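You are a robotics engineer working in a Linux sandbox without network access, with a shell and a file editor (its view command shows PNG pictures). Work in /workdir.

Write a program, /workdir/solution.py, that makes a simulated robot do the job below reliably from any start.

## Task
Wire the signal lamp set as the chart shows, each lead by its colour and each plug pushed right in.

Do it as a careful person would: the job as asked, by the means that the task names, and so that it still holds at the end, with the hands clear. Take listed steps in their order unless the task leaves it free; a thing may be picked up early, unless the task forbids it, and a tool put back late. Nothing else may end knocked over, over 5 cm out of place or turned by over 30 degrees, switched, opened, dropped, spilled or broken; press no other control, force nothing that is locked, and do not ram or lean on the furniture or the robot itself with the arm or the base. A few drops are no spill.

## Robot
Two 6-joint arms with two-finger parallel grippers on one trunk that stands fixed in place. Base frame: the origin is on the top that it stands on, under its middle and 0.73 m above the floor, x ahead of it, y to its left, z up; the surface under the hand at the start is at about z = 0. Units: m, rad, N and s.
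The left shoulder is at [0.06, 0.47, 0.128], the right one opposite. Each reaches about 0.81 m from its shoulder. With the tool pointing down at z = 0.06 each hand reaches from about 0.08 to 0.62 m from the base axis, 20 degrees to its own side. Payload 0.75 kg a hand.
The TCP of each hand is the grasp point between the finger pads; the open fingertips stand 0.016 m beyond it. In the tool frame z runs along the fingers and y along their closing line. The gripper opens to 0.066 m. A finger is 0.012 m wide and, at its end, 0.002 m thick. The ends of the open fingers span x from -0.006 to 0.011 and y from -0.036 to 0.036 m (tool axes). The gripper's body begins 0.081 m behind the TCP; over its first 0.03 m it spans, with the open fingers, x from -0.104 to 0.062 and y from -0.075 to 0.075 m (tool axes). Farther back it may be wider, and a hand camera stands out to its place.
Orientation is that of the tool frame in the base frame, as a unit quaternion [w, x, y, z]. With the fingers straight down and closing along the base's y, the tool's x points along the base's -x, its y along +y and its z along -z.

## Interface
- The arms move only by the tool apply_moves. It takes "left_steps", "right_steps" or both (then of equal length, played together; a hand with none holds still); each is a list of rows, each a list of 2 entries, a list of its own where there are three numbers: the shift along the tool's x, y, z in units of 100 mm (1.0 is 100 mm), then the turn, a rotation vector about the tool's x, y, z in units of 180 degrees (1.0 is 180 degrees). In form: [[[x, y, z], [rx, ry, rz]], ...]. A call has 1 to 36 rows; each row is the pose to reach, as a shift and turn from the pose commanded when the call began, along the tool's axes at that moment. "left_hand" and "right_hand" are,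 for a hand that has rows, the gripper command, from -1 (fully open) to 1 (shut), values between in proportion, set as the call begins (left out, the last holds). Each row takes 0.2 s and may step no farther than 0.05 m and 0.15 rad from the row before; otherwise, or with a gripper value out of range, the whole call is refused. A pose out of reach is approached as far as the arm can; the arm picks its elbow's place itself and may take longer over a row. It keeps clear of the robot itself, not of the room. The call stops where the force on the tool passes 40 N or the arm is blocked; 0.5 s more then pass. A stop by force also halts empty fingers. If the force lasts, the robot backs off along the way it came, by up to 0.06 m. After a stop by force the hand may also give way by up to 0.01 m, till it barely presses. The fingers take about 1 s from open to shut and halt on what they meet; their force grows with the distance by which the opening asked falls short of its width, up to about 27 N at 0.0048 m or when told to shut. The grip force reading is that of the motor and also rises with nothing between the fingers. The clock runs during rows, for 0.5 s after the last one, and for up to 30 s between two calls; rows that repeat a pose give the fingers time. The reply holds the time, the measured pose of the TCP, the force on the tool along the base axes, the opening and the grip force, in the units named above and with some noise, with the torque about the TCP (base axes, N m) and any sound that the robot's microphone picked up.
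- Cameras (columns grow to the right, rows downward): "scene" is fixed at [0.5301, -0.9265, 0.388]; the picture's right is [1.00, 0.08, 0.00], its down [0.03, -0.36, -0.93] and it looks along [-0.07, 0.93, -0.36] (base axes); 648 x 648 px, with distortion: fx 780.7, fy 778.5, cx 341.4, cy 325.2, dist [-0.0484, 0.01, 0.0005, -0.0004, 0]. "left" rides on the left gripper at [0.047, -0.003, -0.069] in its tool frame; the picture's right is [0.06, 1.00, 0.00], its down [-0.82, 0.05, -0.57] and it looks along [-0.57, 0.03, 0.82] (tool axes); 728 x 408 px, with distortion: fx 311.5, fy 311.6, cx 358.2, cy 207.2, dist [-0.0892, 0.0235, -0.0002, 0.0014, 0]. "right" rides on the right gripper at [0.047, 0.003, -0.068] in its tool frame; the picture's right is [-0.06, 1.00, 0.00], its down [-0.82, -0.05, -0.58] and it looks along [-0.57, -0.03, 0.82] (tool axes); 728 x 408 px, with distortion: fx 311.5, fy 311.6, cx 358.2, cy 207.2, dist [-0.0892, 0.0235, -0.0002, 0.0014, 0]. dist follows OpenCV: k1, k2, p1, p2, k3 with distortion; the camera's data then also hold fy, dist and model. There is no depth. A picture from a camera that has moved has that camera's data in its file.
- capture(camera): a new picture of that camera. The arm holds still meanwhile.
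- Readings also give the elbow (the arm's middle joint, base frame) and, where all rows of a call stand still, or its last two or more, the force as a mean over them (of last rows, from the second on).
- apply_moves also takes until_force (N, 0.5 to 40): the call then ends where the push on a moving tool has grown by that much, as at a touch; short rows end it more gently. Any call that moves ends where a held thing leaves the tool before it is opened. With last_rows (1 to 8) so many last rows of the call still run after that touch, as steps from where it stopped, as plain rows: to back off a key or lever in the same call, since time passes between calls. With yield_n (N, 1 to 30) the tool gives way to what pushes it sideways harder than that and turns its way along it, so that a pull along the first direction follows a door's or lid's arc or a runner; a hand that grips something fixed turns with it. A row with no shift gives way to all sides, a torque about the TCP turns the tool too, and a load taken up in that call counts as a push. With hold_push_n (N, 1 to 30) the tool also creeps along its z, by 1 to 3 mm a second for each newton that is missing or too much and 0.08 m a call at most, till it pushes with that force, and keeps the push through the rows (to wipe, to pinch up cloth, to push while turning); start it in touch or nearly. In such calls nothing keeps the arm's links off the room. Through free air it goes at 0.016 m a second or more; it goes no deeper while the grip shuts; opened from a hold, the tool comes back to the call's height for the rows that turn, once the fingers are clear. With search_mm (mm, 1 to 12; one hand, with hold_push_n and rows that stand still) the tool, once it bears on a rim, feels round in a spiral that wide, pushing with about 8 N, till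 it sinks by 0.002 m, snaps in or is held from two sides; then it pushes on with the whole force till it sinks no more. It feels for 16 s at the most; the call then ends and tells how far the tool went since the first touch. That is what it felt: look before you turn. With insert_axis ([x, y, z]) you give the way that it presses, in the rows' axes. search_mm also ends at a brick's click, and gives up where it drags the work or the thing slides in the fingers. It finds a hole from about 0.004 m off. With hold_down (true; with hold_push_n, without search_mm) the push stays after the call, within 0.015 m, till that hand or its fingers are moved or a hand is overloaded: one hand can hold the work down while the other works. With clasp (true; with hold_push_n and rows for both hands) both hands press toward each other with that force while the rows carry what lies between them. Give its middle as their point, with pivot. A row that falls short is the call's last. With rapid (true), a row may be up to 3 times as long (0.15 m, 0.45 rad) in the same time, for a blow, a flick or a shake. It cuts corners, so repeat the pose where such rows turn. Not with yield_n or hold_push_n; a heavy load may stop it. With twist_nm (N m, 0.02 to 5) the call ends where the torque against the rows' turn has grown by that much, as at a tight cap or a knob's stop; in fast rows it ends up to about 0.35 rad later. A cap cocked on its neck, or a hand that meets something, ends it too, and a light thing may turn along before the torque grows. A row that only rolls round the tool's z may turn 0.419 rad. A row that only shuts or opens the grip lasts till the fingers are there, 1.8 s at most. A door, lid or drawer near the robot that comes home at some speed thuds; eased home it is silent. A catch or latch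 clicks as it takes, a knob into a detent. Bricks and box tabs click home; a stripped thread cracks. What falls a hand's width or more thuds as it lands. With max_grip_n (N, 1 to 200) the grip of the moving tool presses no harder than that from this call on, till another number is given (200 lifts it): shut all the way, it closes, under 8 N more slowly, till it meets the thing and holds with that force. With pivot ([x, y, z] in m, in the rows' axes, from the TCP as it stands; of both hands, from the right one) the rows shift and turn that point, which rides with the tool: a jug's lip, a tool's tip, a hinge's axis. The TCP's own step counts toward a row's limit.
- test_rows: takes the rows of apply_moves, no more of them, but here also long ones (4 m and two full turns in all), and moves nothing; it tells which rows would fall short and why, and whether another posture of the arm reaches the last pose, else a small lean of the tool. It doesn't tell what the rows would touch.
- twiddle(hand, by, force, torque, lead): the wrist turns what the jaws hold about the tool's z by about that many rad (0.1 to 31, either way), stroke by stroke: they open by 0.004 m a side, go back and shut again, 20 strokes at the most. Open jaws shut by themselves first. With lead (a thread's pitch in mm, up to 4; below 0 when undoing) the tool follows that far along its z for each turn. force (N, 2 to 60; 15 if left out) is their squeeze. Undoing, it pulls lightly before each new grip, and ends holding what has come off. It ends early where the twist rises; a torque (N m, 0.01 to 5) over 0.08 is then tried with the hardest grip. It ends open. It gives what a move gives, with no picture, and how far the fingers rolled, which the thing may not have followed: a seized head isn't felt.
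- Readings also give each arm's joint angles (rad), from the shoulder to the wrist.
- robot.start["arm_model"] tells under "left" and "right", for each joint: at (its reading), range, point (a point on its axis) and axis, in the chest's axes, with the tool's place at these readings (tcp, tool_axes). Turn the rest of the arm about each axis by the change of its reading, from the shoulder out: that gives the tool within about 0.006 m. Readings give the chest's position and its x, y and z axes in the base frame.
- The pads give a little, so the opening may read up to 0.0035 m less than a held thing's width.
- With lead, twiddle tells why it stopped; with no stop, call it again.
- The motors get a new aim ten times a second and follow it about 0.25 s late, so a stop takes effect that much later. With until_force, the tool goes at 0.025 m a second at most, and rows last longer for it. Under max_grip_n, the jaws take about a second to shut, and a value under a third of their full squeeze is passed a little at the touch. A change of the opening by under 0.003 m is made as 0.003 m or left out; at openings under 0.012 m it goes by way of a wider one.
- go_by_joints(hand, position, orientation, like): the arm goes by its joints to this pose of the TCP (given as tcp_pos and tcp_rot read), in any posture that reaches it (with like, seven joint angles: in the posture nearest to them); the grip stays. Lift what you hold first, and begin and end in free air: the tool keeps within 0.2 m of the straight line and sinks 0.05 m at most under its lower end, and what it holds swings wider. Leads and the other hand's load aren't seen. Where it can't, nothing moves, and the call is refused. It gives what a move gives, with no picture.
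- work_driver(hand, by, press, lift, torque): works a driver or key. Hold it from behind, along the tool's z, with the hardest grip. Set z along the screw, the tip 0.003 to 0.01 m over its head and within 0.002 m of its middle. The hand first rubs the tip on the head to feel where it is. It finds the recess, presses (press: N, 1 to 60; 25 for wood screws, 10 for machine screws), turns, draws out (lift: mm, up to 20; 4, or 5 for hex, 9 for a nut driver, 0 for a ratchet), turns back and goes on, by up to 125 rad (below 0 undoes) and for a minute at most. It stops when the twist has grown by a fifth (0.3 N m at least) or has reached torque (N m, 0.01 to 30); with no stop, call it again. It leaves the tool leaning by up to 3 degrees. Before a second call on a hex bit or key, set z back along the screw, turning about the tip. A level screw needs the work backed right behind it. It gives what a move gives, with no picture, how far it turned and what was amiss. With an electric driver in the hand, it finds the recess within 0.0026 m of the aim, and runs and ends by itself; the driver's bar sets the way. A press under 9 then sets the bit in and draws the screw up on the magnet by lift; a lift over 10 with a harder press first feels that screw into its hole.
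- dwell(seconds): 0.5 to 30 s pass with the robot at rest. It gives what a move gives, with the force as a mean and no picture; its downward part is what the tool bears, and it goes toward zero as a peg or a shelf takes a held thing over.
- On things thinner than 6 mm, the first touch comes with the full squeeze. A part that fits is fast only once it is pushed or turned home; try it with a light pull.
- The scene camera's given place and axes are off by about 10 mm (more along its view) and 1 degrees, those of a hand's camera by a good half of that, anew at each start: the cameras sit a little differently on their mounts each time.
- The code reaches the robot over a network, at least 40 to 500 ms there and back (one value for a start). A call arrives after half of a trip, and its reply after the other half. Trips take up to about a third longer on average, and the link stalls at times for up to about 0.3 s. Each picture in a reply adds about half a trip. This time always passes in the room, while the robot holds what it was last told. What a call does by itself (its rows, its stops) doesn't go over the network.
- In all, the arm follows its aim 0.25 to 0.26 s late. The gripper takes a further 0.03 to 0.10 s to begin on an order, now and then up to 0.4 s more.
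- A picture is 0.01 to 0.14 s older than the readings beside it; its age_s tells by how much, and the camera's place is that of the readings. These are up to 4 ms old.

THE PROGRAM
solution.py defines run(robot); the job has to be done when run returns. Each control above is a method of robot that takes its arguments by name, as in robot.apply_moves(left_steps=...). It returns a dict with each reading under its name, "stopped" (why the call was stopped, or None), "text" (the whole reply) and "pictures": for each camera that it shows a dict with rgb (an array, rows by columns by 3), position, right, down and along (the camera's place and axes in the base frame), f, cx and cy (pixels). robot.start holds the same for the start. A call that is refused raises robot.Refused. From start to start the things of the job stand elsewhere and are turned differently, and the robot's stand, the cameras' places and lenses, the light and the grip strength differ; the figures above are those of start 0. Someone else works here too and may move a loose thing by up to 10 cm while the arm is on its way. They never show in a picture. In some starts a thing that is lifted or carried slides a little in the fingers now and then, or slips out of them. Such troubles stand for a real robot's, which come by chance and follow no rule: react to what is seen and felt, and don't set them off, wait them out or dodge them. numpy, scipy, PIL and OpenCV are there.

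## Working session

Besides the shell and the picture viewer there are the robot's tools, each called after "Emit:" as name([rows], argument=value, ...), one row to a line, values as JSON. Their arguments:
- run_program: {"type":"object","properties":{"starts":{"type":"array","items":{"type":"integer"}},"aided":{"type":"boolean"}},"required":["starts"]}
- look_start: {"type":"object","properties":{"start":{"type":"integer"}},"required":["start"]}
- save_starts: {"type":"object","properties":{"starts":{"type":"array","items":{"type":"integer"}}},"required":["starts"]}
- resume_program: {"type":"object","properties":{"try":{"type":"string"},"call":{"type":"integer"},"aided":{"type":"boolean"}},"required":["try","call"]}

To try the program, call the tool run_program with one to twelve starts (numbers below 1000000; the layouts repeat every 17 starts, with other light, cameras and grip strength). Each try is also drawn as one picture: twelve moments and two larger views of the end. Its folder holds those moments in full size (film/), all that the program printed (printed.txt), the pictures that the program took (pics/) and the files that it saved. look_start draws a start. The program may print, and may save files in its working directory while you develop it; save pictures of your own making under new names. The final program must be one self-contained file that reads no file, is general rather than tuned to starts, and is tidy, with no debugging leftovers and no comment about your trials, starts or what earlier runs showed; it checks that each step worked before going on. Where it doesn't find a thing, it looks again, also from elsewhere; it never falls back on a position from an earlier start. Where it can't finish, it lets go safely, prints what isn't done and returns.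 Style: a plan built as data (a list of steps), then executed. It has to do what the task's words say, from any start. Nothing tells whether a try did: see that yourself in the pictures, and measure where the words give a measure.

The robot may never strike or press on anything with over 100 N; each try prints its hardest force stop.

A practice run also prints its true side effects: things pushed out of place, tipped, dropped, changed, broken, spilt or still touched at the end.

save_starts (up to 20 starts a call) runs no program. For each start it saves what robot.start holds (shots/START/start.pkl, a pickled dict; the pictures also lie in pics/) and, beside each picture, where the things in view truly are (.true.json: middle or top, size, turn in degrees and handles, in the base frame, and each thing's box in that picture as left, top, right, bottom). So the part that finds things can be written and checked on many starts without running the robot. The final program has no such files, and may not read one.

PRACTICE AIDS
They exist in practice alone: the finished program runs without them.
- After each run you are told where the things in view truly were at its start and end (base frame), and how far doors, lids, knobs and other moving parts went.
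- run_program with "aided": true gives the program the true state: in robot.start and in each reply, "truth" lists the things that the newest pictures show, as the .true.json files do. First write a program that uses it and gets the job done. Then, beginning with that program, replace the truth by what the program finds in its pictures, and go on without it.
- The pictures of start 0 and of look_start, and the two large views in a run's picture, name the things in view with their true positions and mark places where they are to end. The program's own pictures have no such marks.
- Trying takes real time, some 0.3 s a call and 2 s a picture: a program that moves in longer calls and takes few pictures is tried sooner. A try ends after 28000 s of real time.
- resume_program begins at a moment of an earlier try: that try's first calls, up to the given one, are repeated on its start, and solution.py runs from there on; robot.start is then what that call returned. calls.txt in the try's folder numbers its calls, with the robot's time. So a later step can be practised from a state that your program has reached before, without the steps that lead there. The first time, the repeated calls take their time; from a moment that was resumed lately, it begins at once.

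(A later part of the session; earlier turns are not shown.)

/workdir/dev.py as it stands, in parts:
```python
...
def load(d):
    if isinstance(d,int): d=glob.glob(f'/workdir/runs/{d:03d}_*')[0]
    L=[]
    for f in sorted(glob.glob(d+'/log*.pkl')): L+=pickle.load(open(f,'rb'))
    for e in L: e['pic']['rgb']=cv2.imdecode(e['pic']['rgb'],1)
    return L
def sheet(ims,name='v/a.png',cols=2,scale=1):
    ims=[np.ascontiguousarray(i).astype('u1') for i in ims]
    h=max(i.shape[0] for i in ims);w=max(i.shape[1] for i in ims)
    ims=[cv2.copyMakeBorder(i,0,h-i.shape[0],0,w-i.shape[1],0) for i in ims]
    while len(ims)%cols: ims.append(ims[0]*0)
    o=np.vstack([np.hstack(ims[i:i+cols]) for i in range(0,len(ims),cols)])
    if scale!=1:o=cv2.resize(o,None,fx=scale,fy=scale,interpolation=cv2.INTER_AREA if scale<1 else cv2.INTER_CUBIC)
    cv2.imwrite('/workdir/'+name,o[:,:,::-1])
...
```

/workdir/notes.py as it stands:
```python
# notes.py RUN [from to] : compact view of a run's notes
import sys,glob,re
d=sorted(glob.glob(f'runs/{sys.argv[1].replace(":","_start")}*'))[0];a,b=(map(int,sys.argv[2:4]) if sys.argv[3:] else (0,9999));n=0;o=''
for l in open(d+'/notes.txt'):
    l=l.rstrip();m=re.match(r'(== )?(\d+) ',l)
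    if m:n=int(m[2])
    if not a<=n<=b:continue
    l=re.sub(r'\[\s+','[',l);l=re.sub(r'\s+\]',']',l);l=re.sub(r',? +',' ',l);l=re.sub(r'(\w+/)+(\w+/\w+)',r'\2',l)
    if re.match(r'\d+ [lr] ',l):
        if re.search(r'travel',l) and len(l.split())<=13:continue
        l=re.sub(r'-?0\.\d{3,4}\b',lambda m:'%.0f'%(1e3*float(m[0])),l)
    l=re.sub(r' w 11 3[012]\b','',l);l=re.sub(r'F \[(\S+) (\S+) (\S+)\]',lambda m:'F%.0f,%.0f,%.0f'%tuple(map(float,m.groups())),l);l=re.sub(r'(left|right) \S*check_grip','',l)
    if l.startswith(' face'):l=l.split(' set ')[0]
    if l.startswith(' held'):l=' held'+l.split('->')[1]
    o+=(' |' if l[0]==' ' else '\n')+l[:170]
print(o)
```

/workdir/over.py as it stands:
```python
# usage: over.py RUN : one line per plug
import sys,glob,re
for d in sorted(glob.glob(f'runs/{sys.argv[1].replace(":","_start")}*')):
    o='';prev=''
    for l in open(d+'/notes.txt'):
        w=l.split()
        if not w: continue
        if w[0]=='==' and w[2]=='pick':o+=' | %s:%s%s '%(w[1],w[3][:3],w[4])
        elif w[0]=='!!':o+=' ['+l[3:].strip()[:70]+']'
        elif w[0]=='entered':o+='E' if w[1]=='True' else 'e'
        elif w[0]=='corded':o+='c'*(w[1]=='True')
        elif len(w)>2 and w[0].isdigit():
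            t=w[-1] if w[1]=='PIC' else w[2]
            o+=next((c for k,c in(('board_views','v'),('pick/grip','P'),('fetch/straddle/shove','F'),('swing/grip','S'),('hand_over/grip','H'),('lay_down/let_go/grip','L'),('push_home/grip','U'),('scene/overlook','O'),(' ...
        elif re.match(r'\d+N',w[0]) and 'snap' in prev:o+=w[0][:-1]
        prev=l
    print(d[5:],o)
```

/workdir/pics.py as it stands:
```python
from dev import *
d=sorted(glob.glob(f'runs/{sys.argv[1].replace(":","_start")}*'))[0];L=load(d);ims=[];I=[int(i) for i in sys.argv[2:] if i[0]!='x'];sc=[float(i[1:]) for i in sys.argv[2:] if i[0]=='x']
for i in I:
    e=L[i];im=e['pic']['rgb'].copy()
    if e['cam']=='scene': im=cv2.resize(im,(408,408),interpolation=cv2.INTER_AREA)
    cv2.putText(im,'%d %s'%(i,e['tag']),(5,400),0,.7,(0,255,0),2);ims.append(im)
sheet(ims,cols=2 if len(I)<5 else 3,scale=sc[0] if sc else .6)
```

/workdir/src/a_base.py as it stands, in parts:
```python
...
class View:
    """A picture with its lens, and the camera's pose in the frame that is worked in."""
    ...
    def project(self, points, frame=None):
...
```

Emit:
run_program(starts=[109,111,113,114,115,116,117,118,133,130,128,126])

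```text
start 109: the program ran to its end; ended at 952 s after 461 calls; force stops 0; side effects: none; picture: runs/034_start109/film.png
truly, at the start (base frame, m): red lead middle [0.477, -0.214, 0.012]; red plug middle [0.595, -0.222, 0.015], turned 100.0 degrees; red plug middle [0.585, -0.167, 0.015], turned 100.0 degrees; yellow lead middle [0.388, 0.42, 0.012]; yellow plug middle [0.506, 0.412, 0.015], turned 100.0 degrees; yellow plug middle [0.497, 0.467, 0.015], turned 100.0 degrees; blue lead middle [0.52, -0.318, 0.012]; blue plug middle [0.638, -0.327, 0.015], turned 100.0 degrees; blue plug middle [0.628, -0.272, 0.015], turned 100.0 degrees; black lead middle [0.382, 0.307, 0.012]; black plug middle [0.5, 0.299, 0.015], turned 100.0 degrees; black plug middle [0.491, 0.354, 0.015], turned 100.0 degrees; wiring chart middle [0.164, 0.09, 0.133], turned 102.0 degrees; signal lamp set middle [0.423, 0.046, 0.049], turned 100.0 degrees; signal project board middle [0.507, 0.06, 0.005], turned 100.0 degrees
truly, at the end (base frame, m): red lead middle [0.479, 0.092, 0.058]; red plug middle [0.452, 0.175, 0.049], turned -124.0 degrees; red plug middle [0.477, 0.029, 0.049], turned -10.0 degrees; yellow lead middle [0.414, 0.131, 0.077]; yellow plug middle [0.468, 0.079, 0.049], turned -130.0 degrees; yellow plug middle [0.443, 0.223, 0.049], turned 153.0 degrees; blue lead middle [0.496, -0.015, 0.071]; blue plug middle [0.46, 0.126, 0.049], turned 37.0 degrees; blue plug middle [0.501, -0.114, 0.049], turned -21.0 degrees; black lead middle [0.492, 0.016, 0.075]; black plug middle [0.485, -0.018, 0.049], turned 139.0 degrees; black plug middle [0.493, -0.067, 0.049], turned -154.0 degrees; signal lamp set middle [0.423, 0.046, 0.049],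 turned 100.0 degrees; signal project board middle [0.507, 0.06, 0.005], turned 100.0 degrees; wiring chart middle [0.164, 0.09, 0.133], turned 102.0 degrees
321 Trying to push the yellow plug in KEY OUT right in: the fingers missed the standing plug
All plugs are in and have snapped home.
home {0, 1, 2, 3, 4, 5, 6, 7} filled 8 pics 112

start 111: the program ran to its end; ended at 862 s after 431 calls; force stops 0; side effects: none; picture: runs/034_start111/film.png
truly, at the start (base frame, m): red lead middle [0.436, -0.248, 0.012]; red plug middle [0.551, -0.276, 0.015], turned 90.0 degrees; red plug middle [0.551, -0.22, 0.015], turned 90.0 degrees; yellow lead middle [0.455, 0.392, 0.012]; yellow plug middle [0.57, 0.364, 0.015], turned 90.0 degrees; yellow plug middle [0.57, 0.42, 0.015], turned 90.0 degrees; blue lead middle [0.461, -0.358, 0.012]; blue plug middle [0.576, -0.386, 0.015], turned 90.0 degrees; blue plug middle [0.576, -0.33, 0.015], turned 90.0 degrees; black lead middle [0.43, 0.282, 0.012]; black plug middle [0.545, 0.254, 0.015], turned 90.0 degrees; black plug middle [0.545, 0.31, 0.015], turned 90.0 degrees; wiring chart middle [0.168, -0.083, 0.133], turned 91.0 degrees; signal lamp set middle [0.427, 0.017, 0.049], turned 90.0 degrees; signal project board middle [0.512, 0.017, 0.005], turned 90.0 degrees
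truly, at the end (base frame, m): red lead middle [0.471, 0.049, 0.066]; red plug middle [0.476, 0.14, 0.049], turned -101.0 degrees; red plug middle [0.477, -0.008, 0.049], turned -25.0 degrees; yellow lead middle [0.494, 0.088, 0.061]; yellow plug middle [0.477, 0.042, 0.049], turned -140.0 degrees; yellow plug middle [0.476, 0.188, 0.049], turned -79.0 degrees; blue lead middle [0.479, -0.039, 0.076]; blue plug middle [0.476, 0.09, 0.049], turned -61.0 degrees; blue plug middle [0.477, -0.154, 0.049], turned -26.0 degrees; black lead middle [0.475, -0.025, 0.084]; black plug middle [0.477, -0.056, 0.049], turned 162.0 degrees; black plug middle [0.477, -0.106, 0.049], turned -162.0 degrees; wiring chart middle [0.168, -0.083, 0.133], turned 91.0 degrees
All plugs are in and have snapped home.
home {0, 1, 2, 3, 4, 5, 6, 7} filled 8 pics 106

start 113: the program ran to its end; ended at 888 s after 484 calls; force stops 0; side effects: none; picture: runs/034_start113/film.png
truly, at the start (base frame, m): red lead middle [0.43, -0.221, 0.012]; red plug middle [0.54, -0.262, 0.015], turned 83.0 degrees; red plug middle [0.547, -0.206, 0.015], turned 83.0 degrees; yellow lead middle [0.523, 0.413, 0.012]; yellow plug middle [0.634, 0.372, 0.015], turned 83.0 degrees; yellow plug middle [0.641, 0.427, 0.015], turned 83.0 degrees; blue lead middle [0.442, -0.333, 0.012]; blue plug middle [0.553, -0.374, 0.015], turned 83.0 degrees; blue plug middle [0.559, -0.318, 0.015], turned 83.0 degrees; black lead middle [0.486, 0.306, 0.012]; black plug middle [0.597, 0.265, 0.015], turned 83.0 degrees; black plug middle [0.603, 0.321, 0.015], turned 83.0 degrees; wiring chart middle [0.207, -0.027, 0.133], turned 82.0 degrees; signal lamp set middle [0.452, 0.043, 0.049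], turned 83.0 degrees; signal project board middle [0.536, 0.034, 0.005], turned 83.0 degrees
truly, at the end (base frame, m): red lead middle [0.501, 0.058, 0.065]; red plug middle [0.515, 0.16, 0.049], turned 1.0 degrees; red plug middle [0.498, 0.013, 0.049], turned -25.0 degrees; yellow lead middle [0.54, 0.11, 0.058]; yellow plug middle [0.504, 0.062, 0.049], turned -122.0 degrees; yellow plug middle [0.521, 0.207, 0.049], turned -43.0 degrees; blue lead middle [0.501, -0.018, 0.07]; blue plug middle [0.509, 0.11, 0.049], turned -70.0 degrees; blue plug middle [0.481, -0.132, 0.049], turned -37.0 degrees; black lead middle [0.485, 0.003, 0.084]; black plug middle [0.492, -0.035, 0.049], turned 164.0 degrees; black plug middle [0.487, -0.085, 0.049], turned 100.0 degrees; signal lamp set middle [0.451, 0.043, 0.049], turned 83.0 degrees
176 Trying to push the black plug in BATTERY - right in: the plug did not snap home
All plugs are in and have snapped home.
home {0, 1, 2, 3, 4, 5, 6, 7} filled 8 pics 110

start 114: the program ran to its end; ended at 875 s after 456 calls; force stops 0; side effects: none; picture: runs/034_start114/film.png
truly, at the start (base frame, m): red lead middle [0.389, -0.29, 0.012]; red plug middle [0.499, -0.334, 0.015], turned 82.0 degrees; red plug middle [0.506, -0.279, 0.015], turned 82.0 degrees; yellow lead middle [0.497, 0.341, 0.012]; yellow plug middle [0.607, 0.297, 0.015], turned 82.0 degrees; yellow plug middle [0.615, 0.352, 0.015], turned 82.0 degrees; blue lead middle [0.398, -0.403, 0.012]; blue plug middle [0.508, -0.447, 0.015], turned 82.0 degrees; blue plug middle [0.516, -0.391, 0.015], turned 82.0 degrees; black lead middle [0.457, 0.235, 0.012]; black plug middle [0.567, 0.191, 0.015], turned 82.0 degrees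; black plug middle [0.575, 0.247, 0.015], turned 82.0 degrees; signal lamp set middle [0.417, -0.027, 0.049], turned 82.0 degrees; wiring chart middle [0.188, 0.08, 0.133], turned 79.0 degrees; signal project board middle [0.501, -0.039, 0.005], turned 82.0 degrees
truly, at the end (base frame, m): red lead middle [0.472, 0.008, 0.062]; red plug middle [0.483, 0.088, 0.049], turned 175.0 degrees; red plug middle [0.463, -0.058, 0.049], turned -20.0 degrees; yellow lead middle [0.42, 0.074, 0.088]; yellow plug middle [0.469, -0.009, 0.049], turned 104.0 degrees; yellow plug middle [0.489, 0.136, 0.049], turned 179.0 degrees; blue lead middle [0.462, -0.089, 0.077]; blue plug middle [0.476, 0.039, 0.05], turned -69.0 degrees; blue plug middle [0.443, -0.203, 0.049], turned -39.0 degrees; black lead middle [0.45, -0.074, 0.081]; black plug middle [0.456, -0.106, 0.049], turned 157.0 degrees; black plug middle [0.449, -0.155, 0.049], turned 98.0 degrees; wiring chart middle [0.188, 0.08, 0.133], turned 79.0 degrees; signal lamp set middle [0.417, -0.027, 0.049], turned 82.0 degrees; signal project board middle [0.501, -0.039, 0.005], turned 82.0 degrees
All plugs are in and have snapped home.
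home {0, 1, 2, 3, 4, 5, 6, 7} filled 8 pics 107

start 115: the program ran to its end; ended at 842 s after 459 calls; force stops 0; side effects: none; picture: runs/034_start115/film.png
truly, at the start (base frame, m): red lead middle [0.474, -0.243, 0.012]; red plug middle [0.59, -0.261, 0.015], turned 95.0 degrees; red plug middle [0.586, -0.205, 0.015], turned 95.0 degrees; yellow lead middle [0.438, 0.396, 0.012]; yellow plug middle [0.555, 0.378, 0.015], turned 95.0 degrees; yellow plug middle [0.55, 0.434, 0.015], turned 95.0 degrees; blue lead middle [0.508, -0.35, 0.012]; blue plug middle [0.625, -0.368, 0.015], turned 95.0 degrees; blue plug middle [0.62, -0.313, 0.015], turned 95.0 degrees; black lead middle [0.423, 0.285, 0.012]; black plug middle [0.54, 0.267, 0.015], turned 95.0 degrees; black plug middle [0.535, 0.322, 0.015], turned 95.0 degrees; signal lamp set middle [0.442, 0.02, 0.049], turned 95.0 degrees; signal project board middle [0.527, 0.028, 0.005], turned 95.0 degrees; wiring chart middle [0.173, -0.033, 0.133], turned 98.0 degrees
truly, at the end (base frame, m): red lead middle [0.483, 0.061, 0.065]; red plug middle [0.48, 0.148, 0.049], turned -125.0 degrees; red plug middle [0.493, 0.0, 0.049], turned -11.0 degrees; yellow lead middle [0.51, 0.103, 0.061]; yellow plug middle [0.489, 0.05, 0.049], turned -135.0 degrees; yellow plug middle [0.476, 0.195, 0.049], turned -30.0 degrees; blue lead middle [0.499, -0.029, 0.075]; blue plug middle [0.484, 0.098, 0.049], turned -11.0 degrees; blue plug middle [0.507, -0.145, 0.049], turned -20.0 degrees; black lead middle [0.487, -0.017, 0.081]; black plug middle [0.498, -0.048, 0.049], turned 152.0 degrees; black plug middle [0.502, -0.097, 0.049], turned 115.0 degrees; signal lamp set middle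 [0.442, 0.021, 0.049], turned 95.0 degrees
436 Trying to push the blue plug in BUZZER OUT right in: the plug did not snap home
All plugs are in and have snapped home.
home {0, 1, 2, 3, 4, 5, 6, 7} filled 8 pics 101

start 116: the program ran to its end; ended at 7557 s after 2830 calls; force stops 0; side effects: none; picture: runs/034_start116/film.png
truly, at the start (base frame, m): red lead middle [0.427, -0.287, 0.012]; red plug middle [0.54, -0.321, 0.015], turned 87.0 degrees; red plug middle [0.543, -0.265, 0.015], turned 87.0 degrees; yellow lead middle [0.48, 0.351, 0.012]; yellow plug middle [0.594, 0.317, 0.015], turned 87.0 degrees; yellow plug middle [0.597, 0.373, 0.015], turned 87.0 degrees; blue lead middle [0.445, -0.398, 0.012]; blue plug middle [0.559, -0.432, 0.015], turned 87.0 degrees; blue plug middle [0.562, -0.376, 0.015], turned 87.0 degrees; black lead middle [0.45, 0.242, 0.012]; black plug middle [0.563, 0.208, 0.015], turned 87.0 degrees; black plug middle [0.566, 0.264, 0.015], turned 87.0 degrees; wiring chart middle [0.189, -0.049, 0.133], turned 89.0 degrees; signal lamp set middle [0.432, -0.022, 0.049], turned 87.0 degrees; signal project board middle [0.517, -0.027, 0.005], turned 87.0 degrees
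truly, at the end (base frame, m): red lead middle [0.48, -0.005, 0.063]; red plug middle [0.488, 0.098, 0.049], turned 12.0 degrees; red plug middle [0.479, -0.05, 0.049], turned -18.0 degrees; yellow lead middle [0.505, 0.056, 0.056]; yellow plug middle [0.49, 0.146, 0.049], turned 108.0 degrees; yellow plug middle [0.482, 0.0, 0.049], turned -122.0 degrees; blue lead middle [0.477, -0.081, 0.077]; blue plug middle [0.485, 0.048, 0.049], turned -65.0 degrees; blue plug middle [0.47, -0.196, 0.049], turned -29.0 degrees; black lead middle [0.438, -0.016, 0.078]; black plug middle [0.476, -0.098, 0.049], turned 159.0 degrees; black plug middle [0.43, 0.125, 0.043], turned 7.0 degrees; signal lamp set middle [0.431, -0.022, 0.049], turned 87.0 degrees; signal project board middle [0.517, -0.027, 0.005], turned 87.0 degrees; wiring chart middle [0.189, -0.049, 0.133], turned 89.0 degrees
340 Trying to put a black plug into LAMP OUT: no hand can take the black plug
514 Trying to put a black plug into LAMP OUT: no hand can take the black plug
636 Trying to put a black plug into LAMP OUT: the black plug is not where it was seen
813 Trying to put a black plug into LAMP OUT: no hand can take the black plug
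988 Trying to put a black plug into LAMP OUT: no hand can take the black plug
990 Trying to push the black plug in LAMP OUT right in: no plug stands in the socket
1487 Trying to put a black plug into LAMP OUT: no hand can take the black plug
1735 Trying to put a black plug into LAMP OUT: no hand can take the black plug
1982 Trying to put a black plug into LAMP OUT: no hand can take the black plug
2227 Trying to put a black plug into LAMP OUT: no hand can take the black plug
2468 Trying to put a black plug into LAMP OUT: no hand can take the black plug
2470 Trying to push the black plug in LAMP OUT right in: no plug stands in the socket
2715 Trying to put a black plug into LAMP OUT: no hand can take the black plug
2830              ^^^^^^^^^^^^^^^^^^^
<run_path>.Abort: no part of the black lead can be taken

home {0, 2, 3, 4, 5, 6, 7} filled 7 pics 781

start 117: the program ran to its end; ended at 872 s after 480 calls; force stops 0; side effects: none; picture: runs/034_start117/film.png
truly, at the start (base frame, m): red lead middle [0.417, -0.329, 0.012]; red plug middle [0.531, -0.359, 0.015], turned 89.0 degrees; red plug middle [0.532, -0.304, 0.015], turned 89.0 degrees; yellow lead middle [0.453, 0.311, 0.012]; yellow plug middle [0.567, 0.28, 0.015], turned 89.0 degrees; yellow plug middle [0.568, 0.336, 0.015], turned 89.0 degrees; blue lead middle [0.438, -0.439, 0.012]; blue plug middle [0.553, -0.47, 0.015], turned 89.0 degrees; blue plug middle [0.554, -0.414, 0.015], turned 89.0 degrees; black lead middle [0.425, 0.201, 0.012]; black plug middle [0.539, 0.17, 0.015], turned 89.0 degrees; black plug middle [0.541, 0.226, 0.015], turned 89.0 degrees; signal lamp set middle [0.415, -0.063, 0.049], turned 89.0 degrees; wiring chart middle [0.17, 0.049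, 0.133], turned 91.0 degrees; signal project board middle [0.5, -0.066, 0.005], turned 89.0 degrees
truly, at the end (base frame, m): red lead middle [0.468, -0.022, 0.062]; red plug middle [0.467, 0.058, 0.049], turned -172.0 degrees; red plug middle [0.464, -0.09, 0.049], turned 2.0 degrees; yellow lead middle [0.492, 0.016, 0.06]; yellow plug middle [0.465, -0.04, 0.049], turned -142.0 degrees; yellow plug middle [0.469, 0.106, 0.049], turned -122.0 degrees; blue lead middle [0.465, -0.091, 0.074]; blue plug middle [0.466, 0.008, 0.049], turned 162.0 degrees; blue plug middle [0.46, -0.236, 0.049], turned -29.0 degrees; black lead middle [0.455, -0.105, 0.079]; black plug middle [0.462, -0.138, 0.049], turned 148.0 degrees; black plug middle [0.461, -0.188, 0.049], turned 103.0 degrees; signal lamp set middle [0.414, -0.064, 0.049], turned 89.0 degrees; signal project board middle [0.499, -0.066, 0.005], turned 89.0 degrees
All plugs are in and have snapped home.
home {0, 1, 2, 3, 4, 5, 6, 7} filled 8 pics 112

start 118: the program ran to its end; ended at 896 s after 447 calls; force stops 0; side effects: none; picture: runs/034_start118/film.png
truly, at the start (base frame, m): red lead middle [0.431, -0.283, 0.012]; red plug middle [0.547, -0.303, 0.015], turned 94.0 degrees; red plug middle [0.543, -0.247, 0.015], turned 94.0 degrees; yellow lead middle [0.405, 0.357, 0.012]; yellow plug middle [0.522, 0.337, 0.015], turned 94.0 degrees; yellow plug middle [0.518, 0.393, 0.015], turned 94.0 degrees; blue lead middle [0.463, -0.391, 0.012]; blue plug middle [0.58, -0.411, 0.015], turned 94.0 degrees; blue plug middle [0.576, -0.355, 0.015], turned 94.0 degrees; black lead middle [0.388, 0.245, 0.012]; black plug middle [0.505, 0.225, 0.015], turned 94.0 degrees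; black plug middle [0.501, 0.281, 0.015], turned 94.0 degrees; wiring chart middle [0.18, 0.005, 0.133], turned 95.0 degrees; signal lamp set middle [0.403, -0.019, 0.049], turned 94.0 degrees; signal project board middle [0.488, -0.013, 0.005], turned 94.0 degrees
truly, at the end (base frame, m): red lead middle [0.448, 0.026, 0.062]; red plug middle [0.443, 0.107, 0.049], turned -162.0 degrees; red plug middle [0.454, -0.04, 0.049], turned -9.0 degrees; yellow lead middle [0.469, 0.061, 0.06]; yellow plug middle [0.45, 0.01, 0.049], turned -134.0 degrees; yellow plug middle [0.439, 0.155, 0.049], turned -68.0 degrees; blue lead middle [0.462, -0.072, 0.074]; blue plug middle [0.447, 0.057, 0.05], turned -15.0 degrees; blue plug middle [0.465, -0.186, 0.049], turned -21.0 degrees; black lead middle [0.461, -0.065, 0.072]; black plug middle [0.457, -0.088, 0.049], turned 167.0 degrees; black plug middle [0.461, -0.138, 0.049], turned -153.0 degrees; signal lamp set middle [0.402, -0.019, 0.049], turned 94.0 degrees
All plugs are in and have snapped home.
home {0, 1, 2, 3, 4, 5, 6, 7} filled 8 pics 98

start 133: the program ran to its end; ended at 6161 s after 2568 calls; force stops 0; side effects: none; picture: runs/034_start133/film.png
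truly, at the start (base frame, m): red lead middle [0.427, -0.287, 0.012]; red plug middle [0.54, -0.321, 0.015], turned 87.0 degrees; red plug middle [0.543, -0.265, 0.015], turned 87.0 degrees; yellow lead middle [0.48, 0.351, 0.012]; yellow plug middle [0.594, 0.317, 0.015], turned 87.0 degrees; yellow plug middle [0.597, 0.373, 0.015], turned 87.0 degrees; blue lead middle [0.445, -0.398, 0.012]; blue plug middle [0.559, -0.432, 0.015], turned 87.0 degrees; blue plug middle [0.562, -0.376, 0.015], turned 87.0 degrees; black lead middle [0.45, 0.242, 0.012]; black plug middle [0.563, 0.208, 0.015], turned 87.0 degrees; black plug middle [0.566, 0.264, 0.015], turned 87.0 degrees; wiring chart middle [0.189, -0.049, 0.133], turned 89.0 degrees; signal lamp set middle [0.432, -0.022, 0.049], turned 87.0 degrees; signal project board middle [0.517, -0.027, 0.005], turned 87.0 degrees
truly, at the end (base frame, m): red lead middle [0.483, -0.003, 0.063]; red plug middle [0.487, 0.099, 0.049], turned 5.0 degrees; red plug middle [0.48, -0.049, 0.049], turned -22.0 degrees; yellow lead middle [0.437, 0.065, 0.073]; yellow plug middle [0.49, 0.147, 0.049], turned 12.0 degrees; yellow plug middle [0.482, 0.001, 0.049], turned -143.0 degrees; blue lead middle [0.478, -0.074, 0.077]; blue plug middle [0.485, 0.049, 0.049], turned -66.0 degrees; blue plug middle [0.473, -0.195, 0.049], turned -31.0 degrees; black lead middle [0.437, -0.019, 0.079]; black plug middle [0.478, -0.097, 0.049], turned 162.0 degrees; black plug middle [0.426, 0.122, 0.044], turned 7.0 degrees; signal project board middle [0.517, -0.026, 0.005], turned 87.0 degrees; signal lamp set middle [0.431, -0.022, 0.049], turned 87.0 degrees
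315 Trying to put a black plug into LAMP OUT: no hand can take the black plug
457 Trying to put a black plug into LAMP OUT: no hand can take the black plug
598 Trying to put a black plug into LAMP OUT: no hand can take the black plug
732 Trying to put a black plug into LAMP OUT: no hand can take the black plug
881 Trying to put a black plug into LAMP OUT: no hand can take the black plug
883 Trying to push the black plug in LAMP OUT right in: no plug stands in the socket
1299 Trying to put a black plug into LAMP OUT: no hand can take the black plug
1525 Trying to put a black plug into LAMP OUT: no hand can take the black plug
1753 Trying to put a black plug into LAMP OUT: no hand can take the black plug
1984 Trying to put a black plug into LAMP OUT: no hand can take the black plug
2188 Trying to put a black plug into LAMP OUT: no hand can take the black plug
2190 Trying to push the black plug in LAMP OUT right in: no plug stands in the socket
2427 Trying to put a black plug into LAMP OUT: no hand can take the black plug
2568             ^^^^^^^^^^^^^^^^^^^
<run_path>.Abort: the black plug is not where it was seen

home {0, 2, 3, 4, 5, 6, 7} filled 7 pics 705

start 130: the program ran to its end; ended at 999 s after 548 calls; force stops 0; side effects: none; picture: runs/034_start130/film.png
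truly, at the start (base frame, m): red lead middle [0.43, -0.221, 0.012]; red plug middle [0.54, -0.262, 0.015], turned 83.0 degrees; red plug middle [0.547, -0.206, 0.015], turned 83.0 degrees; yellow lead middle [0.523, 0.413, 0.012]; yellow plug middle [0.634, 0.372, 0.015], turned 83.0 degrees; yellow plug middle [0.641, 0.427, 0.015], turned 83.0 degrees; blue lead middle [0.441, -0.333, 0.012]; blue plug middle [0.553, -0.374, 0.015], turned 83.0 degrees; blue plug middle [0.559, -0.318, 0.015], turned 83.0 degrees; black lead middle [0.486, 0.306, 0.012]; black plug middle [0.597, 0.265, 0.015], turned 83.0 degrees; black plug middle [0.603, 0.321, 0.015], turned 83.0 degrees; wiring chart middle [0.207, -0.028, 0.133], turned 82.0 degrees; signal lamp set middle [0.452, 0.043, 0.049], turned 83.0 degrees; signal project board middle [0.536, 0.034, 0.005], turned 83.0 degrees
truly, at the end (base frame, m): red lead middle [0.494, 0.06, 0.068]; red plug middle [0.515, 0.16, 0.049], turned -2.0 degrees; red plug middle [0.498, 0.013, 0.05], turned -37.0 degrees; yellow lead middle [0.538, 0.119, 0.057]; yellow plug middle [0.504, 0.063, 0.049], turned -123.0 degrees; yellow plug middle [0.521, 0.208, 0.049], turned -83.0 degrees; blue lead middle [0.496, -0.016, 0.072]; blue plug middle [0.509, 0.11, 0.049], turned -71.0 degrees; blue plug middle [0.481, -0.132, 0.049], turned -35.0 degrees; black lead middle [0.485, -0.003, 0.079]; black plug middle [0.493, -0.035, 0.049], turned 155.0 degrees; black plug middle [0.487, -0.084, 0.049], turned 120.0 degrees; signal lamp set middle [0.451, 0.043, 0.049], turned 83.0 degrees
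70 Trying to push the red plug in BATTERY + right in: the fingers missed the standing plug
495 Trying to push the red plug in BATTERY + right in: the plug did not snap home
519 Trying to push the red plug in BATTERY + right in: the plug did not snap home
543 Trying to push the red plug in BATTERY + right in: the plug did not snap home
NOT DONE: push the red plug in BATTERY + right in
NOT DONE: the set is not fully wired
home {0, 1, 2, 4, 5, 6, 7} filled 8 pics 117

start 128: the program ran to its end; ended at 845 s after 452 calls; force stops 0; side effects: none; picture: runs/034_start128/film.png
truly, at the start (base frame, m): red lead middle [0.436, -0.248, 0.012]; red plug middle [0.551, -0.276, 0.015], turned 90.0 degrees; red plug middle [0.551, -0.22, 0.015], turned 90.0 degrees; yellow lead middle [0.455, 0.392, 0.012]; yellow plug middle [0.57, 0.364, 0.015], turned 90.0 degrees; yellow plug middle [0.57, 0.42, 0.015], turned 90.0 degrees; blue lead middle [0.461, -0.358, 0.012]; blue plug middle [0.576, -0.386, 0.015], turned 90.0 degrees; blue plug middle [0.576, -0.33, 0.015], turned 90.0 degrees; black lead middle [0.43, 0.282, 0.012]; black plug middle [0.545, 0.254, 0.015], turned 90.0 degrees; black plug middle [0.545, 0.31, 0.015], turned 90.0 degrees; wiring chart middle [0.168, -0.083, 0.133], turned 91.0 degrees; signal lamp set middle [0.427, 0.017, 0.049], turned 90.0 degrees; signal project board middle [0.512, 0.017, 0.005], turned 90.0 degrees
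truly, at the end (base frame, m): red lead middle [0.476, 0.039, 0.063]; red plug middle [0.476, 0.14, 0.049], turned 6.0 degrees; red plug middle [0.476, -0.008, 0.049], turned -25.0 degrees; yellow lead middle [0.497, 0.1, 0.059]; yellow plug middle [0.476, 0.042, 0.049], turned -138.0 degrees; yellow plug middle [0.476, 0.188, 0.049], turned -76.0 degrees; blue lead middle [0.48, -0.037, 0.076]; blue plug middle [0.476, 0.09, 0.049], turned -64.0 degrees; blue plug middle [0.477, -0.154, 0.049], turned -32.0 degrees; black lead middle [0.467, -0.024, 0.084]; black plug middle [0.476, -0.056, 0.049], turned 167.0 degrees; black plug middle [0.477, -0.106, 0.049], turned 130.0 degrees; wiring chart middle [0.168, -0.083, 0.133], turned 91.0 degrees
All plugs are in and have snapped home.
home {0, 1, 2, 3, 4, 5, 6, 7} filled 8 pics 102

start 126: the program ran to its end; ended at 944 s after 450 calls; force stops 0; side effects: none; picture: runs/034_start126/film.png
truly, at the start (base frame, m): red lead middle [0.477, -0.214, 0.012]; red plug middle [0.595, -0.222, 0.015], turned 100.0 degrees; red plug middle [0.585, -0.167, 0.015], turned 100.0 degrees; yellow lead middle [0.388, 0.42, 0.012]; yellow plug middle [0.506, 0.412, 0.015], turned 100.0 degrees; yellow plug middle [0.497, 0.467, 0.015], turned 100.0 degrees; blue lead middle [0.52, -0.318, 0.012]; blue plug middle [0.638, -0.326, 0.015], turned 100.0 degrees; blue plug middle [0.628, -0.271, 0.015], turned 100.0 degrees; black lead middle [0.382, 0.307, 0.012]; black plug middle [0.5, 0.299, 0.015], turned 100.0 degrees; black plug middle [0.491, 0.354, 0.015], turned 100.0 degrees; wiring chart middle [0.164, 0.09, 0.133], turned 102.0 degrees; signal lamp set middle [0.423, 0.046, 0.049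], turned 100.0 degrees; signal project board middle [0.507, 0.06, 0.005], turned 100.0 degrees
truly, at the end (base frame, m): red lead middle [0.478, 0.095, 0.058]; red plug middle [0.452, 0.176, 0.049], turned -124.0 degrees; red plug middle [0.477, 0.03, 0.049], turned -7.0 degrees; yellow lead middle [0.489, 0.134, 0.059]; yellow plug middle [0.468, 0.079, 0.049], turned -129.0 degrees; yellow plug middle [0.443, 0.223, 0.049], turned -24.0 degrees; blue lead middle [0.49, -0.016, 0.068]; blue plug middle [0.46, 0.126, 0.049], turned -11.0 degrees; blue plug middle [0.501, -0.114, 0.049], turned -18.0 degrees; black lead middle [0.474, 0.02, 0.093]; black plug middle [0.485, -0.017, 0.049], turned 158.0 degrees; black plug middle [0.494, -0.067, 0.049], turned 161.0 degrees; signal lamp set middle [0.423, 0.046, 0.049], turned 100.0 degrees; signal project board middle [0.507, 0.06, 0.005], turned 100.0 degrees; wiring chart middle [0.164, 0.09, 0.133], turned 102.0 degrees
176 Trying to push the black plug in BATTERY - right in: the fingers missed the standing plug
All plugs are in and have snapped home.
home {0, 1, 2, 3, 4, 5, 6, 7} filled 8 pics 104
```

```bash
cd /workdir; for s in 109 113 115 126 130; do python over.py 034:$s | cut -c1-520; done; python notes.py 034:130 50 72 | cut -c1-150
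```

```text
034_start109  | 25:red3 vPSE13 | 69:red6 vPHE13 | 113:bla2 vPHE11 | 158:bla1 vPL | 175:bla1 vvPHE11 | 222:yel4 vPSE13 | 278:yel7 vPSEU [the fingers missed the standing plug] | 325:blu0 vPSEU13 | 383:blu5 vPHeEU23v | 447:red3  | 447:red6  | 447:bla2  | 447:bla1  | 447:yel4  | 447:yel7 RU13 | 458:blu0  | 458:blu5 v
034_start113  | 21:red3 vvPSE11 | 72:red6 vPHE13 | 117:bla2 vPHEU [the plug did not snap home] | 178:bla1 vPHEU20 | 230:yel4 vPSEU17 | 289:yel7 vPSSSEU20 | 360:blu0 vvPSE13 | 407:blu5 vPHEU17v | 461:red3  | 461:red6  | 461:bla2 RU27 | 481:bla1  | 481:yel4  | 481:yel7  | 481:blu0  | 481:blu5 v
034_start115  | 22:red3 vPSSE13 | 75:red6 vPHeEU20 | 137:bla2 vPHE13 | 183:bla1 vPHE11 | 228:yel4 vPSEU17 | 279:yel7 vPSEU20 | 329:blu0 vPSEU13 | 378:blu5 vPHEU [the plug did not snap home]v | 440:red3  | 440:red6  | 440:bla2  | 440:bla1  | 440:yel4  | 440:yel7  | 440:blu0  | 440:blu5 RU25v
034_start126  | 25:red3 vPSSEU13 | 86:red6 vPHE13 | 130:bla2 vPHEU [the fingers missed the standing plug] | 179:bla1 vvPHE13 | 230:yel4 vPSEU13 | 279:yel7 vPSEU13 | 328:blu0 vPSEU | 382:blu5 vPHEU13v | 434:red3  | 434:red6  | 434:bla2 RU17 | 447:bla1  | 447:yel4  | 447:yel7  | 447:blu0  | 447:blu5 v
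034_start130  | 21:red3 vPSEU [the fingers missed the standing plug] | 73:red6 vPHEU17 | 129:bla2 vPHEU17 | 182:bla1 vvPHEU17 | 234:yel4 vPSEU23 | 309:yel7 vPL | 326:yel7 vPSE11 | 368:blu0 vPSEU20 | 420:blu5 vPHEU25v | 476:red3 RU [the plug did not snap home] | 498:red6  | 498:bla2  | 498:bla1  | 498:yel4  | 498:yel7  | 498:blu0  | 498:blu5 v | 500:red3 RU [the plug did not snap home] | 522:red6  | 522:bla2  | 522:bla1  | 522:yel4  | 522:yel7  | 522:blu0  | 522:blu5 v | 524:red3 RU [the plug did not snap home] | 54

50 PIC 18 right plug_in/hover | held 36.6@28 d-0.6 s0.98 | face 96/10 [-0.2 -0.2 0.7] | corded ['red'] tilt 1
51 r work_through/plug_in 13 [474 14 112] F-0,0,2
52 r plug_in/hover 5 [495 -1 104] F-8,-6,-1 w 11 33
53 PIC 19 right plug_in/hover | held 36.6@28 d-0.6 s0.98 | face 87/15 [0. 0. 0.4]
54 r plug_in/hover 3 [494 5 97] F-5,-7,-0 w 11 33
55 PIC 20 right plug_in/hover | held 36.6@28 d-0.6 s0.98 | face 77/14 [-0.4 -0.5 -0.3] | corded [] tilt 0
56 r enter/shift 7 [495 7 92] F-7,-6,-0 w 11 33 | off [1.2 -0.8 0.5]
57 r settle/shift 7 [495 9 88] F-5,-7,-0 w 11 33 | off [0.8 -0.5 0.8]
58 r enter/shove 3 [492 10 86] F-5,-6,-0 w 11 33 | 2N [-2.9 -0.7 0.1]
59 r enter/shove 3 [494 10 83] F-0,-2,0 | 2N [-0.3 -0.3 -2.5]
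60 r enter/shove 3 [494 10 81] F-4,-5,3 w 11 34 | 4N [-0.6 -0.4 -4.5]
61 PIC 21 right plug_in/enter | held 35.7@24 d1.3 s0.89 | face 56/9 [-0.2 -0. 0.1] | entered True
62 r press_in/shove 3 [494 0.01 80] F6,5,8 w 11 33 | 7N [-0. 0.3 31.1]
63 r press_in/shove 3 [493 9 76] F-0,0,7 w 11 33 | 9N [-0.8 -0.4 26.4]
64 r press_in/shove 3 [494 10 74] F-5,-6,13 w 11 33 | 11N [-0.5 -0.3 24.5]
65 r press_in/shove 3 [494 10 74] F-4,-6,16 w 11 33 | 13N [-0.2 -0.2 24.]
66 r press_in/let_up 2 [494 10 74] F0,0,-2 w 11 33
67 r let_go/grip 1 [494 9 73] F0,-1,0 w 20 0
== 67 push_home red 3
68 r settle/shift 7 [493 10 86] F4,3,-2 w 20 0 | off [-1.8 -0. -6.6]
69 r settle/shift 7 [495 11 98] F-0,-1,-2 w 20 0 | off [0.4 1.3 5.1]
70 r push_home/grip 1 [495 12 100] F2,3,0 w 1 33
!! the fingers missed the standing plug
== 70 recover
71 l work_through/recover 3 [408 422 221] F4,-0,1 w 66 0
72 r recover/grip 1 [496 13 101] F8,7,0 w 24 0
```

```bash
cd /workdir && python notes.py 034:116 112 200 | grep "PIC\|!!\|==" | cut -c1-150 | sed 's/face [0-9/]* \[[^]]*\] *|* *//' | head -50
```

```text
== 120 push_home red 6
== 120 pick black 2
121 PIC 33 scene seek/scene | black [118 237 16] h10 s0.96 | black [117 294 16] h10 s0.94
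123 PIC 34 left seek/board_views | black [114 239 16] h-3 s0.93 | black [115 295 16] h-2 s0.88 | pick left 0.0225 q [-28. 35. 51. 5. 66. 153.] lean 0
126 PIC 35 left pick/come_over
133 PIC 36  | held 23.0@78 d0.1 s0.95 | grip None tilt 87 tip [141.9 237.8 80.5]
== 133 make_upright black 2
135 PIC 37  | held 23.0@78 d0.1 s0.95 | grip None tilt 30 tip [166.6 -19.3 86.9]
137 PIC 38 right make_upright/hand_over | 
144 PIC 39  | held 39.9@28 d1.7 s1.00 | grip None tilt 30 tip [165. -15.7 86.2]
== 144 plug_in black 2
145 PIC 40 scene plug_in/scene
148 PIC 41 right plug_in/hover | held 39.9@28 d1.7 s1.00 | 
150 PIC 42 right plug_in/hover | held 39.9@28 d1.7 s1.00 | corded [] tilt 0
156 PIC 43 right plug_in/enter | held 39.0@23 d3.7 s0.95 | entered True
== 162 push_home black 2
== 172 pick black 1
173 PIC 44 scene seek/scene | black [58 -461 16] h-174 s0.47
175 PIC 45 right seek/board_views
178 PIC 46 left seek/board_views
180 PIC 47 left seek/board_views
183 PIC 48 right seek/board_views
186 PIC 49 left seek/board_views | black [295 -212 14] h-100 s0.55
189 PIC 50 right seek/board_views | 
192 PIC 51 left seek/board_views | 
195 PIC 52 right fetch/board_views
198 PIC 53 left fetch/board_views
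```

```bash
cd /workdir && cat > /tmp/t.py <<'E'
import sys;sys.path.insert(0,'/workdir')
from dev import *
L=pickle.load(open('runs/034_start116/log.pkl','rb'));ims=[]
for i in (40,44,46,47,49,51,53):
    e=L[i];e['pic']['rgb']=cv2.imdecode(e['pic']['rgb'],1)
    v=View(e['pic'],e['tool']@e['mount']) if e['cam']!='scene' else View(e['pic'])
    c=v.project(np.array([.44,.11,.043]));s=130 if e['cam']=='scene' else 250
    im=cv2.resize(cv2.getRectSubPix(e['pic']['rgb'],(s,s),tuple(map(float,c))),(375,375),interpolation=cv2.INTER_CUBIC);cv2.putText(im,str(i),(3,370),0,.6,(0,255,0),2);ims.append(im)
sheet(ims,cols=4)
E
python /tmp/t.py; grep -h -A14 "pick black 1" runs/0{26,27,28,33,34}*/notes.txt >/dev/null; for d in runs/0{26,27,28,33,34}*; do echo -n "${d#runs/} "; awk '/pick black 1/{f=1} f&&/^ +black \[/{l=$0} f&&/^ +pick /{print l; exit}' $d/notes.txt | tr -s ' ' | tr '\n' ';'; done
```

```text
026_start0  black [110 178 15] h79 s0.69;026_start1  black [ 97 203 16] h59 s0.74;026_start10  black [124 224 15] h75 s0.80;026_start11  black [120 233 16] h71 s0.78;026_start13  black [121 233 15] h82 s0.93;026_start7  black [ 96 208 16] h76 s0.81;026_start8  black [ 99 201 16] h61 s0.74;026_start9  black [106 230 15] h72 s0.81;027_start14  black [ 96 193 14] h65 s0.62;027_start15  black [125 220 15] h79 s0.81;027_start16  black [124 171 15] h93 s0.81;027_start19  black [104 194 15] h94 s0.74;027_start22  black [107 225 16] h79 s0.87;027_start23  black [110 234 15] h68 s0.78;027_start25  black [147 -80 16] h37 s0.88;027_start27  black [124 227 15] h76 s0.82;028_start101  black [ 95 190 16] h71 s0.64;028_start102  black [108 190 16] h81 s0.75;028_start103  black [126 210 15] h75 s0.79;028_start104  black [108 159 15] h87 s0.60;028_start105  black [120 212 15] h91 s0.86;028_start106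  black [107 227 15] h70 s0.85;028_start107  black [128 226 16] h80 s0.83;028_start108  black [108 226 16] h70 s0.80;028_start110  black [126 212 16] h71 s0.80;028_start112  black [116 216 15] h82 s0.87;033_start24  black [ 97 208 16] h73 s0.73;033_start26  black [ 96 188 16] h60 s0.58;033_start28  black [113 -21 17] h116 s0.75;033_start29  black [ 96 203 16] h63 s0.76;033_start30  black [112 240 15] h74 s0.74;033_start31  black [ 98 213 16] h63 s0.81;034_start109  black [ 97 209 16] h72 s0.73;034_start111  black [116 190 16] h88 s0.75;034_start113  black [109 235 16] h69 s0.75;034_start114  black [129 233 15] h65 s0.83;034_start115  black [122 233 15] h79 s0.91;034_start116  black [ 299 -205 15] h-89 s0.47;034_start117  black [130 230 15] h72 s0.88;034_start118  black [125 172 16] h79 s0.81;034_start126  black [ 97 211 16] h74 s0.77;034_start128  black [ 97 187 16] h68 s0.75;034_start130  black [108 235 16] h69 s0.74;034_start133  black [ 41 208 16] h5 s0.58;
```

View /workdir/v/a.png

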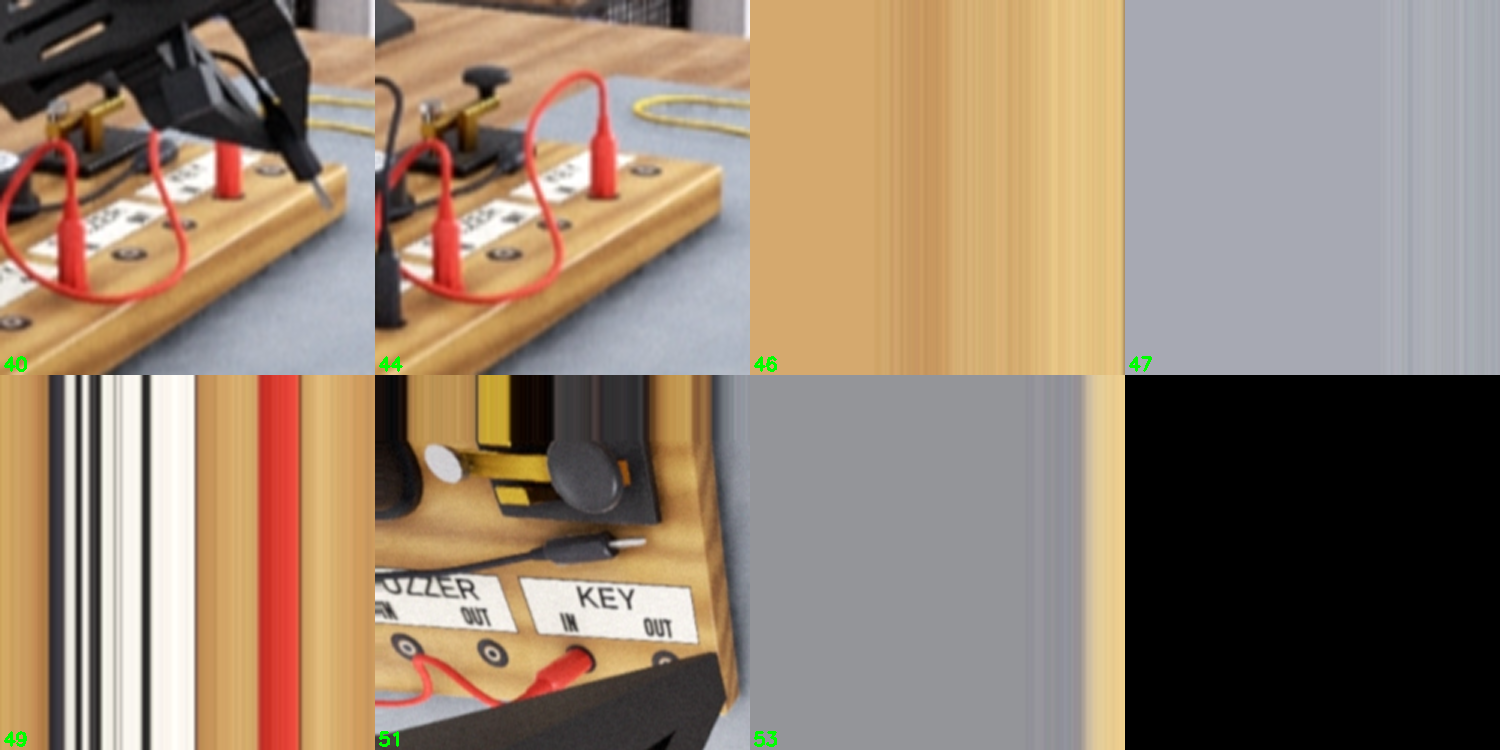

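```bash
cd /workdir && python notes.py 034:116 126 146 | cut -c1-110 | grep -v "PIC"; python notes.py 034:133 100 150 | grep "PIC.*hand_over\|==" | cut -c1-60; python pics.py 034:116 36 37 38 39 x0.9
```

```text
127 l pick/straddle 6 [567 205 47] F2,-1,2 w 32 0
128 l settle/shift 7 [566 205 36] F-8,4,0 w 32 0 | off [-1.1 0.1 -2.2]
129 l pick/straddle 5 [567 205 26] F0,-0,3 w 23 0
130 l straddle/shove 3 [566 205 25] F7,-4,6 w 23 1 | 3N [0. -0.2 -1.1]
131 l pick/grip 1 [566 206 25] F5,-3,6
132 l work_through/pick 5 [563 206 93] F-0,-1,-3 w 11 33
== 133 make_upright black 2
134 l hand_over/bring 32 [578 -53 105] F-3,2,2 w 11 33
136 r make_upright/hand_over 30 [575 -98 152] F-8,-4,-2 w 45 0
138 r make_upright/hand_over 5 [579 -76 138] F-8,-6,-1 w 45 0
139 r settle/shift 7 [581 -71 132] F-9,-4,-1 w 45 0 | off [0.9 0. 0.2]
140 r hand_over/grip 1 [581 -71 131] F-4,-3,0 w 11 33
141 l let_go/grip 1 [579 -52 106] F2,-1,1 w 0.04 0
142 l make_upright/hand_over 9 [534 35 168] F5,-5,-3 w 0.04 0
143 l park/travel 32 [413 421 221] F5,-1,2 w 0.04 0
== 144 plug_in black 2
146 r plug_in/bring 16 [559 -113 106] F8,5,-1 w 11 33
== 101 plug_in red 6
== 120 push_home red 6
== 130 pick black 2
== 143 make_upright black 2
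147 PIC 38 right make_upright/hand_over | face 37/5 [0.6 2.6
```

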